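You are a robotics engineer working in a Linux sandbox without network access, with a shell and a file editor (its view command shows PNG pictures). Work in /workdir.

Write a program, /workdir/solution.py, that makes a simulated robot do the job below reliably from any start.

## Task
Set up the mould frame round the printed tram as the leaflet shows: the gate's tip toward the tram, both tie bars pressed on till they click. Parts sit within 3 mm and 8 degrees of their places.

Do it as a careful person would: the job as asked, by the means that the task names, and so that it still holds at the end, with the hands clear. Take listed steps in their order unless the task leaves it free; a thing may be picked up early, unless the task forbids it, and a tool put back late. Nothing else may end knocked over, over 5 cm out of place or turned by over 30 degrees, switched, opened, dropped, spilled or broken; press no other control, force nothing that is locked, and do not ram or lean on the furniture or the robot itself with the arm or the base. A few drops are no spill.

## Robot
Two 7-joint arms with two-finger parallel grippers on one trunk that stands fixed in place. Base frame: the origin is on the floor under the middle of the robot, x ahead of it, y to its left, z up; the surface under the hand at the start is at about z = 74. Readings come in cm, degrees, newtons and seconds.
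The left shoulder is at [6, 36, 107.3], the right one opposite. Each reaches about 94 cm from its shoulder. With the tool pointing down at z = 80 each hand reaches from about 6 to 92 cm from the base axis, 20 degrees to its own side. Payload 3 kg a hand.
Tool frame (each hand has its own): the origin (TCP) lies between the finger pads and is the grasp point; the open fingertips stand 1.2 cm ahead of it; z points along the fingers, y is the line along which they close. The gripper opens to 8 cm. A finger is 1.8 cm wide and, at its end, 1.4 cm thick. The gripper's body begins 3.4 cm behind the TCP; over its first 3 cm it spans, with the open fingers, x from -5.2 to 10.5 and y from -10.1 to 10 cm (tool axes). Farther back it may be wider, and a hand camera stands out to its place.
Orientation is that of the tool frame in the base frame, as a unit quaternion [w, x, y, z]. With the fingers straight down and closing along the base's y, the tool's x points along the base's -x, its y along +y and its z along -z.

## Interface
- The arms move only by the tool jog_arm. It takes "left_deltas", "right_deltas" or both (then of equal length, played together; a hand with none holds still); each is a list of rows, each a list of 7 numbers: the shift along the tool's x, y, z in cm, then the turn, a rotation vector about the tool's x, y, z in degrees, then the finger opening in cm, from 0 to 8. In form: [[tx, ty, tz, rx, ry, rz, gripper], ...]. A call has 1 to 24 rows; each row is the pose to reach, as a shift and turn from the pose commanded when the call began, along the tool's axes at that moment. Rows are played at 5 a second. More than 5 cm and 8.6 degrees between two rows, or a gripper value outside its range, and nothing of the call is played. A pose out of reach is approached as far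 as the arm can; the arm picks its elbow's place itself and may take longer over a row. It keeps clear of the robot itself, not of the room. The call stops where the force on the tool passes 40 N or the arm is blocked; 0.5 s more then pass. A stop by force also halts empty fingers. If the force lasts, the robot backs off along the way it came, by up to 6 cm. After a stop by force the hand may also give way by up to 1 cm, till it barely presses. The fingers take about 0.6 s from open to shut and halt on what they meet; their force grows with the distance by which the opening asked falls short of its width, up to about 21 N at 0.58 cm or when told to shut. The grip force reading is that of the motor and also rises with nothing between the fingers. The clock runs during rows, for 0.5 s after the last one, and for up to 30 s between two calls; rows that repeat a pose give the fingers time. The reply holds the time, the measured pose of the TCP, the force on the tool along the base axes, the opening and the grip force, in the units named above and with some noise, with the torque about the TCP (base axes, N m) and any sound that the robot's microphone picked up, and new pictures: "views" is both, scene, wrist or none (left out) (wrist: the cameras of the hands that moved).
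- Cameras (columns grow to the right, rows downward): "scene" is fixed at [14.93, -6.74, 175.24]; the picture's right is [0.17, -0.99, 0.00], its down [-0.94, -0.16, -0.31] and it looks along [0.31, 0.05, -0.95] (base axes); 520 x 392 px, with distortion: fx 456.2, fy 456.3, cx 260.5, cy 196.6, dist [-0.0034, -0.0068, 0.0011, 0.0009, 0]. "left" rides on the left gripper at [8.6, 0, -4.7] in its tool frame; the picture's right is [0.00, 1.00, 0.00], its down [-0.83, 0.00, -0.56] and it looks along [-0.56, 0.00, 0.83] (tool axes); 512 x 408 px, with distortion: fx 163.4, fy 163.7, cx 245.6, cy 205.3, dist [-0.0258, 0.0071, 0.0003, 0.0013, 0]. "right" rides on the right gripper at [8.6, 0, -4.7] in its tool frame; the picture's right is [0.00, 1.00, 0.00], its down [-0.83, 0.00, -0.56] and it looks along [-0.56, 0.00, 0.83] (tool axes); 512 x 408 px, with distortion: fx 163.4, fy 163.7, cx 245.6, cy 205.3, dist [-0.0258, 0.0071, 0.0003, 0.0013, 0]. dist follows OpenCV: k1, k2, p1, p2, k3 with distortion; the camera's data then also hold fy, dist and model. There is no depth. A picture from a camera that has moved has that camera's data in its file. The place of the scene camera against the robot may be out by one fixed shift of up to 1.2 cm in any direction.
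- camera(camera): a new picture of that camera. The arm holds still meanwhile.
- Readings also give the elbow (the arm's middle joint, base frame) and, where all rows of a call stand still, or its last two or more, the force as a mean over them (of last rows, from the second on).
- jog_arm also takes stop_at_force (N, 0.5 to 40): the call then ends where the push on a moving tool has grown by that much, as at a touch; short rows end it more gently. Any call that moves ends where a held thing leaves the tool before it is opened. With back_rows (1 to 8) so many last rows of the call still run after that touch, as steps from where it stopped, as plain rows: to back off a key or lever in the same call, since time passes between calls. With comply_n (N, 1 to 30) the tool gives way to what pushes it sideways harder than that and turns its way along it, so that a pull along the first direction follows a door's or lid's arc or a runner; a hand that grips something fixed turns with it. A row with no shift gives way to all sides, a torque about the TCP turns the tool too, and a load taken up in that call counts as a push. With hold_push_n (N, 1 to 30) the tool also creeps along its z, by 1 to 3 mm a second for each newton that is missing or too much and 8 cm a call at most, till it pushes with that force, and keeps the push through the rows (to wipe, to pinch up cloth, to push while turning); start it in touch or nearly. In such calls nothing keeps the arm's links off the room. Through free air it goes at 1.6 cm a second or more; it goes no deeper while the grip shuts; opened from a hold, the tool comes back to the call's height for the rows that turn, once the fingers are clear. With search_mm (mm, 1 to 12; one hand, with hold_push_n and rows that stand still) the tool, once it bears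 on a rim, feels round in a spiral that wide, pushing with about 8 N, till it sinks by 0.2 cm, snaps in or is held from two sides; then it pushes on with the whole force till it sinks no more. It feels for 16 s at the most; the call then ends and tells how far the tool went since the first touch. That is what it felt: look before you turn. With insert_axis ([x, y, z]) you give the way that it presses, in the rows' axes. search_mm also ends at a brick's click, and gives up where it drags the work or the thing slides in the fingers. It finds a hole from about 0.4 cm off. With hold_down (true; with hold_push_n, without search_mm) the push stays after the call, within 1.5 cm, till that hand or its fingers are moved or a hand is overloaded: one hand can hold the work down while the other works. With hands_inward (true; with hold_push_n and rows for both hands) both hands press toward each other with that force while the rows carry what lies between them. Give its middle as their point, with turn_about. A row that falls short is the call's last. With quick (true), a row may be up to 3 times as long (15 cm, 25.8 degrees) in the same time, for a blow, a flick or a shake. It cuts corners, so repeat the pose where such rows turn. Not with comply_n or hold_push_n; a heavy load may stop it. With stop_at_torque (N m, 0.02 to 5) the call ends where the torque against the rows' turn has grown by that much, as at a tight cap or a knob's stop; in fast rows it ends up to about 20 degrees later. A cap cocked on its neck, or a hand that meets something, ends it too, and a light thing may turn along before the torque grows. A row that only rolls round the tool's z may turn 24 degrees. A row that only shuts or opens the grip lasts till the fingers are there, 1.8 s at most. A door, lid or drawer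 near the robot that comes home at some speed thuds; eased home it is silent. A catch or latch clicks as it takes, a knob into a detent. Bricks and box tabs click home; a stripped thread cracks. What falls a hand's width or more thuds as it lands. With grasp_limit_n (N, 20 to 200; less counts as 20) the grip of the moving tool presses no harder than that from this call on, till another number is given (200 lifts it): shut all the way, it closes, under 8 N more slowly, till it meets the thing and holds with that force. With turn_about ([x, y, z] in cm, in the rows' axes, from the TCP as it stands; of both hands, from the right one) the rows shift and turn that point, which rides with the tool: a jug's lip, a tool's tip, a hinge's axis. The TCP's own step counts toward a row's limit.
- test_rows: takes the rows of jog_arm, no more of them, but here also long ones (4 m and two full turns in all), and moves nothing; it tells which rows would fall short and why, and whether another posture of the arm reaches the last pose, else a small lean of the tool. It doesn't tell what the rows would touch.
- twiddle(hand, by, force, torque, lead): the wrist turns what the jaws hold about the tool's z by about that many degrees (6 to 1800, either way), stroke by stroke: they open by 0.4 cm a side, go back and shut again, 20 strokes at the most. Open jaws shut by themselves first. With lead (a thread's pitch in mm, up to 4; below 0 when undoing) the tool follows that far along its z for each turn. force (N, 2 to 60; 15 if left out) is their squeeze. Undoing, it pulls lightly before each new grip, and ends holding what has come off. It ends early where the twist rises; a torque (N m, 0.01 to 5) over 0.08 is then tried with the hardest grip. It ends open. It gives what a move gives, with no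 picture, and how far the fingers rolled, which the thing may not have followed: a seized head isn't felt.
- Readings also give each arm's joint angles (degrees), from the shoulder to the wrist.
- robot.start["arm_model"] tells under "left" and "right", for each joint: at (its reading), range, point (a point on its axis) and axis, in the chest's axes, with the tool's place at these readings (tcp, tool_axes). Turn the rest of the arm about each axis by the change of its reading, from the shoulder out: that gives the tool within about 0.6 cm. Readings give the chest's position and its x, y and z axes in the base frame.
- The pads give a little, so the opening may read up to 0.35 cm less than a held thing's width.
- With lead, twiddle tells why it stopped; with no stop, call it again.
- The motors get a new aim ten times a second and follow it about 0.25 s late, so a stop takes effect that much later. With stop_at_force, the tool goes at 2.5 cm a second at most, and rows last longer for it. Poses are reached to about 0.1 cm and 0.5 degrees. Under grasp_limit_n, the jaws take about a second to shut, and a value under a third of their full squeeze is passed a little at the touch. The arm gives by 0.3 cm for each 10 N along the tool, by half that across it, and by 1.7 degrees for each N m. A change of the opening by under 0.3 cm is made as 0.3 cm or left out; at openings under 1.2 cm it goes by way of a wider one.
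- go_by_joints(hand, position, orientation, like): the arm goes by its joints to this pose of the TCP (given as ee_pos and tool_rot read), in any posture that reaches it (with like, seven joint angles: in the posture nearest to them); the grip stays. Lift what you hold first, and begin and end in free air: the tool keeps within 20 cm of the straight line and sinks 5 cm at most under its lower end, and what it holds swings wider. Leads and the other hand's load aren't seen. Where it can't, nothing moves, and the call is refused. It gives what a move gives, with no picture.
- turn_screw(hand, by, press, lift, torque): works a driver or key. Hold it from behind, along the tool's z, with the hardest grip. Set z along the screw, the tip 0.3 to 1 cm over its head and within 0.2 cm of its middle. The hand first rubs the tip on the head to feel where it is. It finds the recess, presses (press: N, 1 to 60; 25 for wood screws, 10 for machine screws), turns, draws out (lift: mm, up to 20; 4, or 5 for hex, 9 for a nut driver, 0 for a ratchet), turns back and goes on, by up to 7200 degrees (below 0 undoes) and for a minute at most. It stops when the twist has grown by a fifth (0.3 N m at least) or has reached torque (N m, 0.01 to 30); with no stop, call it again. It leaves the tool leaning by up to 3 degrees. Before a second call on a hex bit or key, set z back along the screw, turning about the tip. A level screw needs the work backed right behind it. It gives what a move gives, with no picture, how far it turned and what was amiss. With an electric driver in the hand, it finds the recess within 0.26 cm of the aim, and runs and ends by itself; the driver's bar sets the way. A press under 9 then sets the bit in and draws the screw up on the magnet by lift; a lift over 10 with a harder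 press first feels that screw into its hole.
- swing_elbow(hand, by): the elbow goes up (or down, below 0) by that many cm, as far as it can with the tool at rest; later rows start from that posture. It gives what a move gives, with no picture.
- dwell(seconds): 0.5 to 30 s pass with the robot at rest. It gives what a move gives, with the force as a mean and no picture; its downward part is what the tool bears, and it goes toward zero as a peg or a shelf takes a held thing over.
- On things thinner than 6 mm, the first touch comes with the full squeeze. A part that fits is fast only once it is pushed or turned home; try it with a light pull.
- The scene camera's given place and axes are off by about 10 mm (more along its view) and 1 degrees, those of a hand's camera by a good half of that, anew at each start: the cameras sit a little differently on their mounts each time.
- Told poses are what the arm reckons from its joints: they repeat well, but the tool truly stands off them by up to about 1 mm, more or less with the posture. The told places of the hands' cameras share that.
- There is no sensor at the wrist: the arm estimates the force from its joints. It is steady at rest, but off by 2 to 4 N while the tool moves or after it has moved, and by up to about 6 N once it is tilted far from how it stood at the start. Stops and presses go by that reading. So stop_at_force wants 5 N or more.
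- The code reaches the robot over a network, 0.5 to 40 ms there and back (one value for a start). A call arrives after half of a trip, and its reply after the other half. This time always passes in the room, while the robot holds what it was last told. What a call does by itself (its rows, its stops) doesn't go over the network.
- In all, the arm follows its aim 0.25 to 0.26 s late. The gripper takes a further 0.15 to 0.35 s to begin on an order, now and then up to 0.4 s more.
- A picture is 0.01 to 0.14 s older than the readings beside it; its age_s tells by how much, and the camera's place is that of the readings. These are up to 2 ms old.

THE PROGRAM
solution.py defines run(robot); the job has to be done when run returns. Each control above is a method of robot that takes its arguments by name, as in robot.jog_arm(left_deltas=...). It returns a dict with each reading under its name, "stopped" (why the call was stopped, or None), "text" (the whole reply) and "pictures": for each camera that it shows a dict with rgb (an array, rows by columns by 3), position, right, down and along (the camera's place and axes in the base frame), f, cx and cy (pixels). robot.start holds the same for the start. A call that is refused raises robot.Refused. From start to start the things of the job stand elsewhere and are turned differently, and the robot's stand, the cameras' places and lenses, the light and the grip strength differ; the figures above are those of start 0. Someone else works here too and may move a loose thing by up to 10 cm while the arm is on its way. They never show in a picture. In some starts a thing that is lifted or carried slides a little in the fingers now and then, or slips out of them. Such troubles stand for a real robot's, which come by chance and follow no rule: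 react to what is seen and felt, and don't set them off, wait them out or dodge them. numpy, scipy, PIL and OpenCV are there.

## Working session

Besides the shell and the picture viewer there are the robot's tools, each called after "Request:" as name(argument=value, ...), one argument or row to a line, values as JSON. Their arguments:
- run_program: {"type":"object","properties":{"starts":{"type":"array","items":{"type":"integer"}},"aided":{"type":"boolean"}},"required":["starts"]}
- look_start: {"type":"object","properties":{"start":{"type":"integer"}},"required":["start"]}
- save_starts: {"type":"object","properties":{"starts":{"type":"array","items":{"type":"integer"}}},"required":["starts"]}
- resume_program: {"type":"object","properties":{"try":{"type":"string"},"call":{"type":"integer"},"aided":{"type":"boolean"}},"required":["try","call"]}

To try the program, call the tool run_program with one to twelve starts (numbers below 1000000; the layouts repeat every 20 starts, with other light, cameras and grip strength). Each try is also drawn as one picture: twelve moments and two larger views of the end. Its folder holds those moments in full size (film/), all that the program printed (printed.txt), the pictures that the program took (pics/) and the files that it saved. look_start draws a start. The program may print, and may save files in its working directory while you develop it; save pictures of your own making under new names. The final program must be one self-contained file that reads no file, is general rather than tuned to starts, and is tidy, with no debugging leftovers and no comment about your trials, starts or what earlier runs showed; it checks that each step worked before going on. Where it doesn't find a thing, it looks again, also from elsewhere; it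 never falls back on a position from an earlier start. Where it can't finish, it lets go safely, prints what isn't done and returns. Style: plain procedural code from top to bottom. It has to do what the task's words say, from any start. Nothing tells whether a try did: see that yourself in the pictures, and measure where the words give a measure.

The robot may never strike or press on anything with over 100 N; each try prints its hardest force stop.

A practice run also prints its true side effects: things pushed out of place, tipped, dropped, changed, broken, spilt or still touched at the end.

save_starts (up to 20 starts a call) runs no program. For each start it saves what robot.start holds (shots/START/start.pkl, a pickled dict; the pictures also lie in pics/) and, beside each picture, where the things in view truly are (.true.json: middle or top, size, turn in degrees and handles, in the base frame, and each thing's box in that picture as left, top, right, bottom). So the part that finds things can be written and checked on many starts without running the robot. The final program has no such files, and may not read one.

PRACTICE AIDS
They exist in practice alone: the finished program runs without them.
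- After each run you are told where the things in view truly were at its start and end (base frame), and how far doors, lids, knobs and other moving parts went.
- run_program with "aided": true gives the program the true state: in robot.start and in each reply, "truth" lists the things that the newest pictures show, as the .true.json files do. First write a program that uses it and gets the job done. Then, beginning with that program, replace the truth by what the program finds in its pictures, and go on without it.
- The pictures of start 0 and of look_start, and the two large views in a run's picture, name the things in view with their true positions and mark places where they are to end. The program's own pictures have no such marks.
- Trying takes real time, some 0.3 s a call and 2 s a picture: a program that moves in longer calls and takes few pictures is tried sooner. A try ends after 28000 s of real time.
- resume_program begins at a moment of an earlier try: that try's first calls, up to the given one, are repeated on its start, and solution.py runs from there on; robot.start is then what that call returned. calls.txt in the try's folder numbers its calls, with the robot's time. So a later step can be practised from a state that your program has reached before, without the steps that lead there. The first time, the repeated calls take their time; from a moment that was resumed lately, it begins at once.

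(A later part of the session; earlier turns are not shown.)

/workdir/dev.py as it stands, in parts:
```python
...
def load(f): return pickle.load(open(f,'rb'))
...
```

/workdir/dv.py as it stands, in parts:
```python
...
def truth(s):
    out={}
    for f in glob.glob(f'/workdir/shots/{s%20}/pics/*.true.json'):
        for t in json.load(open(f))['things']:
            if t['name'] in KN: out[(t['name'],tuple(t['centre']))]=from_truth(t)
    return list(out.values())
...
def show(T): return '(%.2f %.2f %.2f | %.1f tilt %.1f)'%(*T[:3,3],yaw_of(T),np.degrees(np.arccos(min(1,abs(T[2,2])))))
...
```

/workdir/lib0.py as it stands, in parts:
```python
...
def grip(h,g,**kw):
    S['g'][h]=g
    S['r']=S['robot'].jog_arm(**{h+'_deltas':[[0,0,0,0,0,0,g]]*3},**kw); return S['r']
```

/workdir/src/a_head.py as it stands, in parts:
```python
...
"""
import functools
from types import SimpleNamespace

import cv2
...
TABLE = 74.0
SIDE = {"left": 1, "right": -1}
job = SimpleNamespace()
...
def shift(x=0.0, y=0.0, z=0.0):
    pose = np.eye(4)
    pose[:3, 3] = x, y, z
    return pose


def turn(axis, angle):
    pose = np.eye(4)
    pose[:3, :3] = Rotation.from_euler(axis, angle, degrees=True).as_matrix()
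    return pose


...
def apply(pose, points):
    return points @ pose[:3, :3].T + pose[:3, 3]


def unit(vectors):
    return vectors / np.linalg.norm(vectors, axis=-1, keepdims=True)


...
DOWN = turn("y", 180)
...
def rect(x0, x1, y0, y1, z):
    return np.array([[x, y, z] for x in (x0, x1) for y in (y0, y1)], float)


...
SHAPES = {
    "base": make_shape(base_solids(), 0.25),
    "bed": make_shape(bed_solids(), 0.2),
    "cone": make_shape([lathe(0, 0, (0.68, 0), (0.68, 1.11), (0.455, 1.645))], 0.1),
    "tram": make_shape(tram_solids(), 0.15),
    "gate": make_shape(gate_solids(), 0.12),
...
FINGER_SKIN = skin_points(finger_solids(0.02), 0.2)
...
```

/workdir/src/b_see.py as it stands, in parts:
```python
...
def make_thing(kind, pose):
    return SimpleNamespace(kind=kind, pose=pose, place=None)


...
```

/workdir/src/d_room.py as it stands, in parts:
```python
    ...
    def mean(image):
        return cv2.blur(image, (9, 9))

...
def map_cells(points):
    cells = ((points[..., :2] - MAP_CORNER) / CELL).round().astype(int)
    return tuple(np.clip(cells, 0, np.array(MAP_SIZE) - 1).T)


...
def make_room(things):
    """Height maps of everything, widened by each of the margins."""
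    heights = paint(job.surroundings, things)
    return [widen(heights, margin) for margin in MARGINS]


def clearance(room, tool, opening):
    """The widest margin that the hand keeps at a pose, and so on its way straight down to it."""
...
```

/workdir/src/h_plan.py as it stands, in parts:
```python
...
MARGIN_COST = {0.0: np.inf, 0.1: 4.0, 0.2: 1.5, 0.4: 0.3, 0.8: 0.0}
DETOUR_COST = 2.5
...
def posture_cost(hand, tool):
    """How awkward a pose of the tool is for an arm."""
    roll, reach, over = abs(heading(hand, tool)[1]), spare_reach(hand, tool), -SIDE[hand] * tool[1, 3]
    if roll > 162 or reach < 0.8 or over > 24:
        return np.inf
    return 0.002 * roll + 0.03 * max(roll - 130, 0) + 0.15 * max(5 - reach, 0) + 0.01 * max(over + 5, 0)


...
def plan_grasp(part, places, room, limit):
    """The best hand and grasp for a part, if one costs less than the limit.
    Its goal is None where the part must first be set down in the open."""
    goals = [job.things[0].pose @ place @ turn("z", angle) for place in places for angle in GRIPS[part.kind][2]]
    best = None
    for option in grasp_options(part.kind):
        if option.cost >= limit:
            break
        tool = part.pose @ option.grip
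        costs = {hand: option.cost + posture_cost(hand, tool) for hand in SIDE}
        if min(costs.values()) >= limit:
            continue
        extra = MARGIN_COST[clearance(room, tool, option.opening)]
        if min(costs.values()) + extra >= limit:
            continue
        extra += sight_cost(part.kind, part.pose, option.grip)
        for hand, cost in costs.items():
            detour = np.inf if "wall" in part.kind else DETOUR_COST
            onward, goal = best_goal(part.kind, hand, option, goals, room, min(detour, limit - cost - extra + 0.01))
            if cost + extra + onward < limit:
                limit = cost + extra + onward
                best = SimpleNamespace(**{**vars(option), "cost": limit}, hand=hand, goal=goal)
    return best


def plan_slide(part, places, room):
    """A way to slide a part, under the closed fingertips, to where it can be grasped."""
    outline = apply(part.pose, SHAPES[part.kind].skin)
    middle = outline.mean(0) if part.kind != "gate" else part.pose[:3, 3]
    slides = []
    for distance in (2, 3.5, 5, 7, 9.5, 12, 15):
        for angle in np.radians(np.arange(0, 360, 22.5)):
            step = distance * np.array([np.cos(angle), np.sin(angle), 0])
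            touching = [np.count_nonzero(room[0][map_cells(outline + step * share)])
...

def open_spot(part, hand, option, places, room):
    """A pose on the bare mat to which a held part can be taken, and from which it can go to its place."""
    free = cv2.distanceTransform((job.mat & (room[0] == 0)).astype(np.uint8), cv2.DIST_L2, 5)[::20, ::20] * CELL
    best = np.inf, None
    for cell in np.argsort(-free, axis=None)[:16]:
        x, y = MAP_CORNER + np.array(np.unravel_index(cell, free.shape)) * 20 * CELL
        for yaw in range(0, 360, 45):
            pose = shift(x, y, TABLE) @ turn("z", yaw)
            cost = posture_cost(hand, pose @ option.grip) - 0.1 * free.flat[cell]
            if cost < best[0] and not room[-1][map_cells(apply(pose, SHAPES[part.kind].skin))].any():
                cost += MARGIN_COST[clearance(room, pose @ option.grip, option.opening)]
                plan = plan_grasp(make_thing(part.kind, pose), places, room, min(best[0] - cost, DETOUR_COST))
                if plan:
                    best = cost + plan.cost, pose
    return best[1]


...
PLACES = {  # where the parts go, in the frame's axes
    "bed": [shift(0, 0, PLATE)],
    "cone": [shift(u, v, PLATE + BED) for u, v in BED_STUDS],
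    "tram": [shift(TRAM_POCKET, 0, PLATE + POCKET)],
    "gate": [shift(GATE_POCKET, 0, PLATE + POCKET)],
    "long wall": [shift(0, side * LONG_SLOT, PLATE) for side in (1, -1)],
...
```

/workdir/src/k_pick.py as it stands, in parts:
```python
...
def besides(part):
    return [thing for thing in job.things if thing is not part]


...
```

View /workdir/v/a.png

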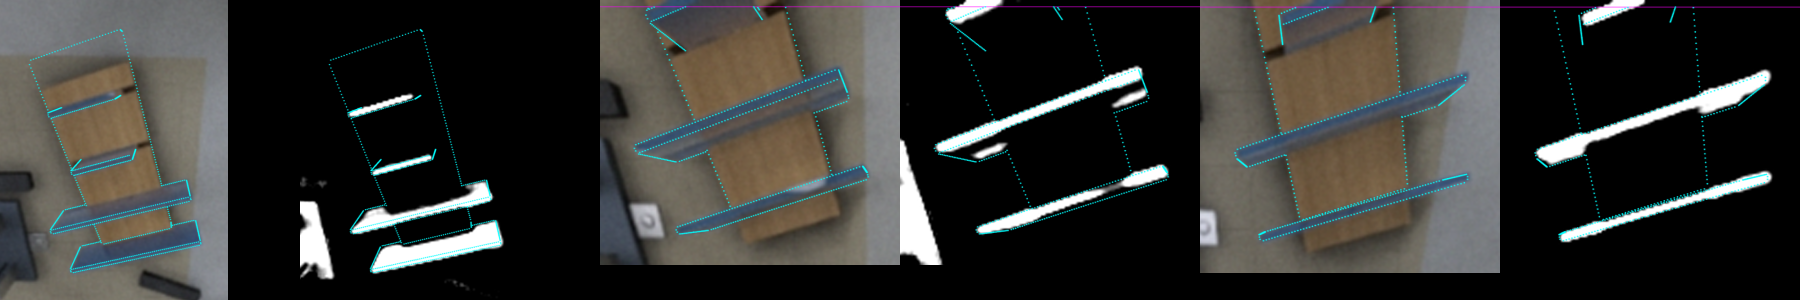

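```bash
cd /workdir && cp -r src src_old12 && python - <<'EOF'
import re
p='src/h_plan.py'; s=open(p).read()
a=s.index('def plan_slide'); b=s.index('def open_spot')
new='''def free_steps(part, places, room):
    """Straight slides over the table that bring a part to where it can be grasped, best first."""
    outline = apply(part.pose, SHAPES[part.kind].skin)
    steps = []
    for angle in np.radians(np.arange(0, 360, 15)):
        way = np.array([np.cos(angle), np.sin(angle), 0])
        touching = np.inf
        for distance in np.arange(0, 15.1, 0.5):
            cells = map_cells(outline + way * distance)
            before, touching = touching, np.count_nonzero(room[0][cells])
            if touching > before or not on_table(part.pose[:3, 3] + way * distance):
                break
            if distance in (2, 3.5, 5, 7, 9.5, 12, 15) and not room[-2][cells].any():
                plan = plan_grasp(make_thing(part.kind, shift(*way * distance) @ part.pose), places, room, 3.6)
                if plan:
                    steps.append((plan.cost + 0.25 * distance, way * distance))
    return sorted(steps, key=lambda step: step[0])


def on_table(point):
    """Whether a point lies on the mat or close by it."""
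    return any(job.mat[map_cells(point + offset)] for offset in rect(-2.5, 2.5, -2.5, 2.5, 0))


def plan_push(part, places, room):
    """The best way to push a part, from the side with the closed fingertips, to where it can be grasped."""
    corners = apply(part.pose, SHAPES[part.kind].corners)
    corners = corners[corners[:, 2] < TABLE + 0.8] if part.kind == "gate" else corners
    faces = ConvexHull(corners[:, :2] - part.pose[:2, 3]).equations
    best = SimpleNamespace(cost=12, hand=None)
    for step_cost, step in free_steps(part, places, room):
        way = unit(step)
        face = faces[np.argmax(faces[:, :2] @ way[:2] / faces[:, 2])]
        inward, slant = np.r_[-face[:2], 0], -face[:2] @ way[:2]
        contact = part.pose[:3, 3] + way * face[2] / slant
        if slant < 0.8:
            continue
        for lean, yaw in itertools.product((0, 15, -15, 30, 45), range(0, 360, 15)):
            cost = step_cost + 8 * (1 - slant) + 0.05 * abs(lean)
            if cost >= best.cost:
                break
            tool = turn("z", np.degrees(np.arctan2(inward[1], inward[0])) + yaw) @ turn("y", lean) @ DOWN
            tips = apply(tool, FINGER_SKIN)
            tool = shift(z=0.25 - tips[:, 2].min()) @ tool
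            tips = apply(tool, FINGER_SKIN)
            tips = tips[tips[:, 2] < SHAPES[part.kind].high[2]]
            leading = tips[tips @ inward > (tips @ inward).max() - 0.04].mean(0)
            tool = shift(*(contact - leading)[:2], TABLE) @ tool
            start, end = shift(*-0.6 * inward) @ tool, shift(*step) @ tool
            posture, hand = min((max(posture_cost(hand, start), posture_cost(hand, end)), hand) for hand in SIDE)
            cost += posture + 0.5 * (yaw % 90 > 0) + 4 * max(leading[2] - 0.8, 0)
            tight = 0
            for pose in [end, start] + [shift(*step * share) @ tool for share in np.linspace(0, 1, 8)[:-1]]:
                if cost + tight < best.cost:
                    tight = max(tight, MARGIN_COST[clearance(room, pose, 0)])
            if cost + tight < best.cost and clearance(make_room([part]), start, 0) > 0.1:
                best = SimpleNamespace(cost=cost + tight, hand=hand, start=start, tool=tool, step=step)
    return best if best.hand else None


'''
s=s[:a]+new+s[b:]
s=s.replace('''            detour = np.inf if "wall" in part.kind else DETOUR_COST
''','''            if cost + extra >= limit:
                continue
            detour = np.inf if "wall" in part.kind else DETOUR_COST
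''')
open(p,'w').write(s)
p='src/a_head.py'; s=open(p).read()
s=s.replace('import functools\n','import functools\nimport itertools\n'); open(p,'w').write(s)
EOF
cat > t7.py <<'EOF'
"""planner coverage with the true layouts and start 12's surroundings"""
from dv import *
cal=pickle.load(open('cal20.pkl','rb'))
job.robot=SimpleNamespace(start=pickle.load(open('shots/0/start.pkl','rb')))
m=np.load('runs/012_start12/maps.npz'); S=m['s'].copy(); S[:400,400:1000]=0; S[:400]=np.minimum(S[:400],2)
def setup(s):
    T=cal[s,'right'][0]; bx=round((T[0,3]-2.8)/5)*5+2.8; by=round(T[1,3]/5)*5
    base=make_thing('base',shift(bx,by,74)@turn('z',-90))
    d=(int(round((bx-47.8)*10)),int(round((by-5)*10)))
    job.surroundings=np.roll(S,d,(0,1)); job.mat=np.roll(m['m'],d,(0,1)); job.things=[base]+truth(s)
    return base
def hard(part,place):
    room=make_room(besides(part)); t=time.time()
    p=plan_grasp(part,[place],room,6)
    if p is None:
        q=plan_push(part,[place],room)
        return f'\n   {part.kind} {show(part.pose)} PUSH '+(f'{q.hand} {q.cost:.1f} {show(q.tool)} {q.step}' if q else 'NONE')+' %.0fs'%(time.time()-t)
    lean=np.degrees(np.arccos(-p.grip[2,2]))
    return f' {part.kind[:2]}[{p.cost:.1f} x{p.grip[0,3]:.1f} z{p.grip[2,3]:.1f} l{lean:.0f} m{clearance(room,part.pose@p.grip,p.opening)}{" RELAY" if p.goal is None else ""}]' if p.cost>3 else ''
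if __name__=='__main__':
  for s in map(int,sys.argv[1:]):
    base=setup(s); line=''
    for kind,places in PLACES.items():
        for place,part in zip(places,[x for x in job.things if x.kind==kind]):
            line+=hard(part,place); part.pose=base.pose@place
    print(s,line,flush=True)
EOF
(python t7.py 0 1 2 3 4 5 6 7 8 9 > o1.txt 2>&1 &  python t7.py 10 11 12 13 14 15 16 17 18 19 > o2.txt 2>&1; wait); cat o1.txt o2.txt
```

```text
0 
   gate (68.60 -6.22 74.00 | 36.0 tilt 0.0) PUSH right 8.4 (67.94 -3.54 75.45 | 171.0 tilt 0.0) [ -0. -12.   0.] 6s ti[3.2 x-2.0 z1.6 l10 m0.4]
1 
2 
   bed (76.30 -19.90 74.00 | -87.0 tilt 0.0) PUSH right 5.7 (75.92 -11.12 75.64 | -27.0 tilt 15.0) [-0.  -9.5  0. ] 6s
   tie bar (86.90 16.20 74.00 | -29.0 tilt 0.0) PUSH NONE 0s ti[3.8 x-3.1 z1.6 l10 m0.8]
/workdir/t7.py:18: RuntimeWarning: invalid value encountered in arccos
  lean=np.degrees(np.arccos(-p.grip[2,2]))
3 
   gate (65.02 -2.15 74.00 | -34.0 tilt 0.0) PUSH NONE 4s
   tie bar (73.70 11.60 74.00 | -95.0 tilt 0.0) PUSH NONE 11s
4  co[4.2 x-0.2 z1.8 l10 m0.4]
   tie bar (61.40 33.20 74.00 | 76.0 tilt 0.0) PUSH NONE 5s
   tie bar (38.40 0.00 74.00 | 103.0 tilt 0.0) PUSH right 4.0 (36.99 5.30 75.64 | -167.0 tilt 15.0) [ 2.46 -9.18  0.  ] 10s
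5 
   tie bar (62.50 33.80 74.00 | -19.0 tilt 0.0) PUSH left 10.0 (67.53 31.26 75.73 | 41.0 tilt 45.0) [-3.03  1.75  0.  ] 7s
6 
   gate (38.81 7.17 74.00 | 101.0 tilt 0.0) PUSH left 5.2 (38.02 9.60 75.45 | 176.0 tilt 0.0) [-0. -5.  0.] 8s
   tie bar (59.50 -4.20 74.00 | 88.0 tilt 0.0) PUSH NONE 13s
   tie bar (63.90 10.10 74.00 | -81.0 tilt 0.0) PUSH NONE 10s
7  be[4.3 x-3.0 z1.4 l10 m0.4] tr[5.4 x0.0 z2.2 l10 m0.8 RELAY] ti[3.5 x-1.0 z1.9 l0 m0.2]
8  co[5.0 x-0.3 z1.6 l10 m0.2] lo[4.7 x2.0 z5.0 l20 m0.4]
9  co[3.3 x0.0 z1.6 l20 m0.4]
   tie bar (45.20 13.10 74.00 | -99.0 tilt 0.0) PUSH left 3.7 (43.88 7.75 75.64 | 171.0 tilt 15.0) [0.52 1.93 0.  ] 7s
10 
   bed (66.50 -13.50 74.00 | 78.0 tilt 0.0) PUSH right 8.8 (66.14 -4.58 75.64 | -27.0 tilt 15.0) [ -0. -15.   0.] 7s
   tie bar (45.70 2.80 74.00 | 92.0 tilt 0.0) PUSH right 3.3 (45.71 -2.69 75.64 | -178.0 tilt 15.0) [0. 2. 0.] 6s
11 
   bed (71.90 -3.60 74.00 | -78.0 tilt 0.0) PUSH NONE 5s
   tram (49.40 -0.10 74.00 | 144.0 tilt 0.0) PUSH left 6.7 (47.78 -2.28 75.64 | 159.0 tilt 15.0) [0. 5. 0.] 7s
   long wall (71.80 18.70 74.80 | -90.0 tilt 0.0) PUSH NONE 0s ti[3.2 x1.0 z1.6 l20 m0.4]
12 
   bed (59.80 -2.40 74.00 | -66.0 tilt 0.0) PUSH right 5.4 (60.25 6.30 75.64 | -155.2 tilt 15.0) [-0. -5.  0.] 3s
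   tie bar (63.10 30.80 74.00 | -176.0 tilt 0.0) PUSH NONE 8s
13 
   tie bar (68.20 10.20 74.00 | -53.0 tilt 0.0) PUSH left 5.4 (70.90 5.37 75.64 | 37.0 tilt 15.0) [-1.75  3.03  0.  ] 9s
/workdir/t7.py:18: RuntimeWarning: invalid value encountered in arccos
  lean=np.degrees(np.arccos(-p.grip[2,2]))
14 
   gate (45.42 2.83 74.00 | -119.0 tilt 0.0) PUSH NONE 7s ti[3.4 x3.1 z1.6 l10 m0.8]
15 
   cone (51.80 -9.30 74.00 | 158.0 tilt 0.0) PUSH left 8.8 (50.65 -7.16 75.73 | 75.5 tilt 45.0) [-0.  -3.5  0. ] 18s tr[3.8 x-1.6 z2.5 l0 m0.4]
   tie bar (66.90 -4.40 74.00 | 87.0 tilt 0.0) PUSH right 3.6 (66.85 1.10 75.45 | -3.0 tilt 0.0) [-0. -5.  0.] 12s
16 
17 
   bed (63.80 -8.00 74.00 | 117.0 tilt 0.0) PUSH right 11.6 (60.90 -11.56 75.74 | -153.0 tilt 30.0) [1.   1.73 0.  ] 2s
18 
   tie bar (65.40 8.50 74.00 | -63.0 tilt 0.0) PUSH left 6.9 (67.20 3.22 75.74 | -138.0 tilt 30.0) [-1.81  6.76  0.  ] 7s
19 
   bed (65.30 -10.50 74.00 | 97.0 tilt 0.0) PUSH right 6.0 (69.43 -18.09 75.45 | 171.2 tilt 0.0) [-2.5   4.33  0.  ] 6s
```

```bash
cd /workdir && grep -A14 -E "^#(98|353|354|355|327) " runs/012_start12/raw.txt | grep -vE "joint|elbow|chest|torque|_rot|grasp_force" | cut -c1-420 | awk '/^#/{p=($1=="#98"||$1=="#353"||$1=="#354"||$1=="#355"||$1=="#327")} p' | head -50; awk '/^#353/,/^#357/' runs/012_start12/raw.txt | grep -E "^#|right_ee|right_wrist_force|heard|stopped" | cut -c1-200;  awk '/^#327/,/^#328/' runs/012_start12/raw.txt | tail -5 | cut -c1-400;  awk '/^#98/,/^#99/' runs/012_start12/raw.txt | tail -5 | cut -c1-400
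```

```text
#98 jog_arm time: 139.2
left_ee_pos: [47.84, 8.12, 76.59]
left_wrist_force: [-1.9, -0.3, -0.6]
left_mean force: [-2.31, -1.0, 2.01]
left_grip_width: 5.69
right_ee_pos: [36.03, -48.04, 103.97]
right_wrist_force: [-0.4, -1.8, -0.1]
right_mean force: [-0.35, -2.07, -0.15]
--
#327 jog_arm time: 408.5
left_ee_pos: [47.64, 12.26, 79.85]
left_wrist_force: [0.3, 0.5, 8.4]
left_mean force: [1.17, 0.62, 3.15]
left_grip_width: 0.35
right_ee_pos: [36.0, -47.96, 104.02]
right_wrist_force: [-0.1, -0.7, -0.2]
right_mean force: [0.24, -0.23, -0.27]
--
#353 jog_arm time: 437.5
left_ee_pos: [35.9, 47.92, 104.1]
left_wrist_force: [-0.1, -1.0, -0.8]
left_mean force: [-0.26, -0.94, -0.77]
left_grip_width: 1.34
right_ee_pos: [47.85, -2.24, 81.94]
right_wrist_force: [-10.4, -10.1, 25.9]
right_mean force: [-9.38, -9.07, 22.75]
--
#354 camera taken
#355 jog_arm time: 439.5
left_ee_pos: [35.97, 47.93, 104.08]
left_wrist_force: [0.2, -1.3, -0.6]
left_mean force: [0.14, -1.26, -0.68]
left_grip_width: 1.34
right_ee_pos: [47.85, -2.24, 81.94]
right_wrist_force: [-2.3, -3.4, -0.3]
right_mean force: [-2.32, -3.28, -0.14]
#353 jog_arm time: 437.5
right_ee_pos: [47.85, -2.24, 81.94]
right_wrist_force: [-10.4, -10.1, 25.9]
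heard: snap
#354 camera taken
#355 jog_arm time: 439.5
right_ee_pos: [47.85, -2.24, 81.94]
right_wrist_force: [-2.3, -3.4, -0.3]
#356 jog_arm time: 441.0
right_ee_pos: [47.87, -2.28, 87.74]
right_wrist_force: [-1.8, -0.7, 1.3]
#357 jog_arm time: 441.9
left joints allow a turn about the tool's z of: [280.0, -130.0]
the left tool went since the first touch: [-0.07, -0.01, -5.05]
chest position: [-0.01, 0.01, 107.29]
chest axes: [[1.0, 0.0, 0.0001], [0.0, 1.0, 0.0], [-0.0001, 0.0, 1.0]]
#328 camera taken
the left tool went since the first touch: [0.05, -0.13, -5.17]
chest position: [0.0, 0.0, 107.29]
chest axes: [[1.0, 0.0, 0.0], [0.0, 1.0, 0.0001], [0.0, -0.0001, 1.0]]
stopped in row 5 (left hand): it sank and bears again, or is held from two sides; the commanded pose is now the measured one
#99 camera taken
```

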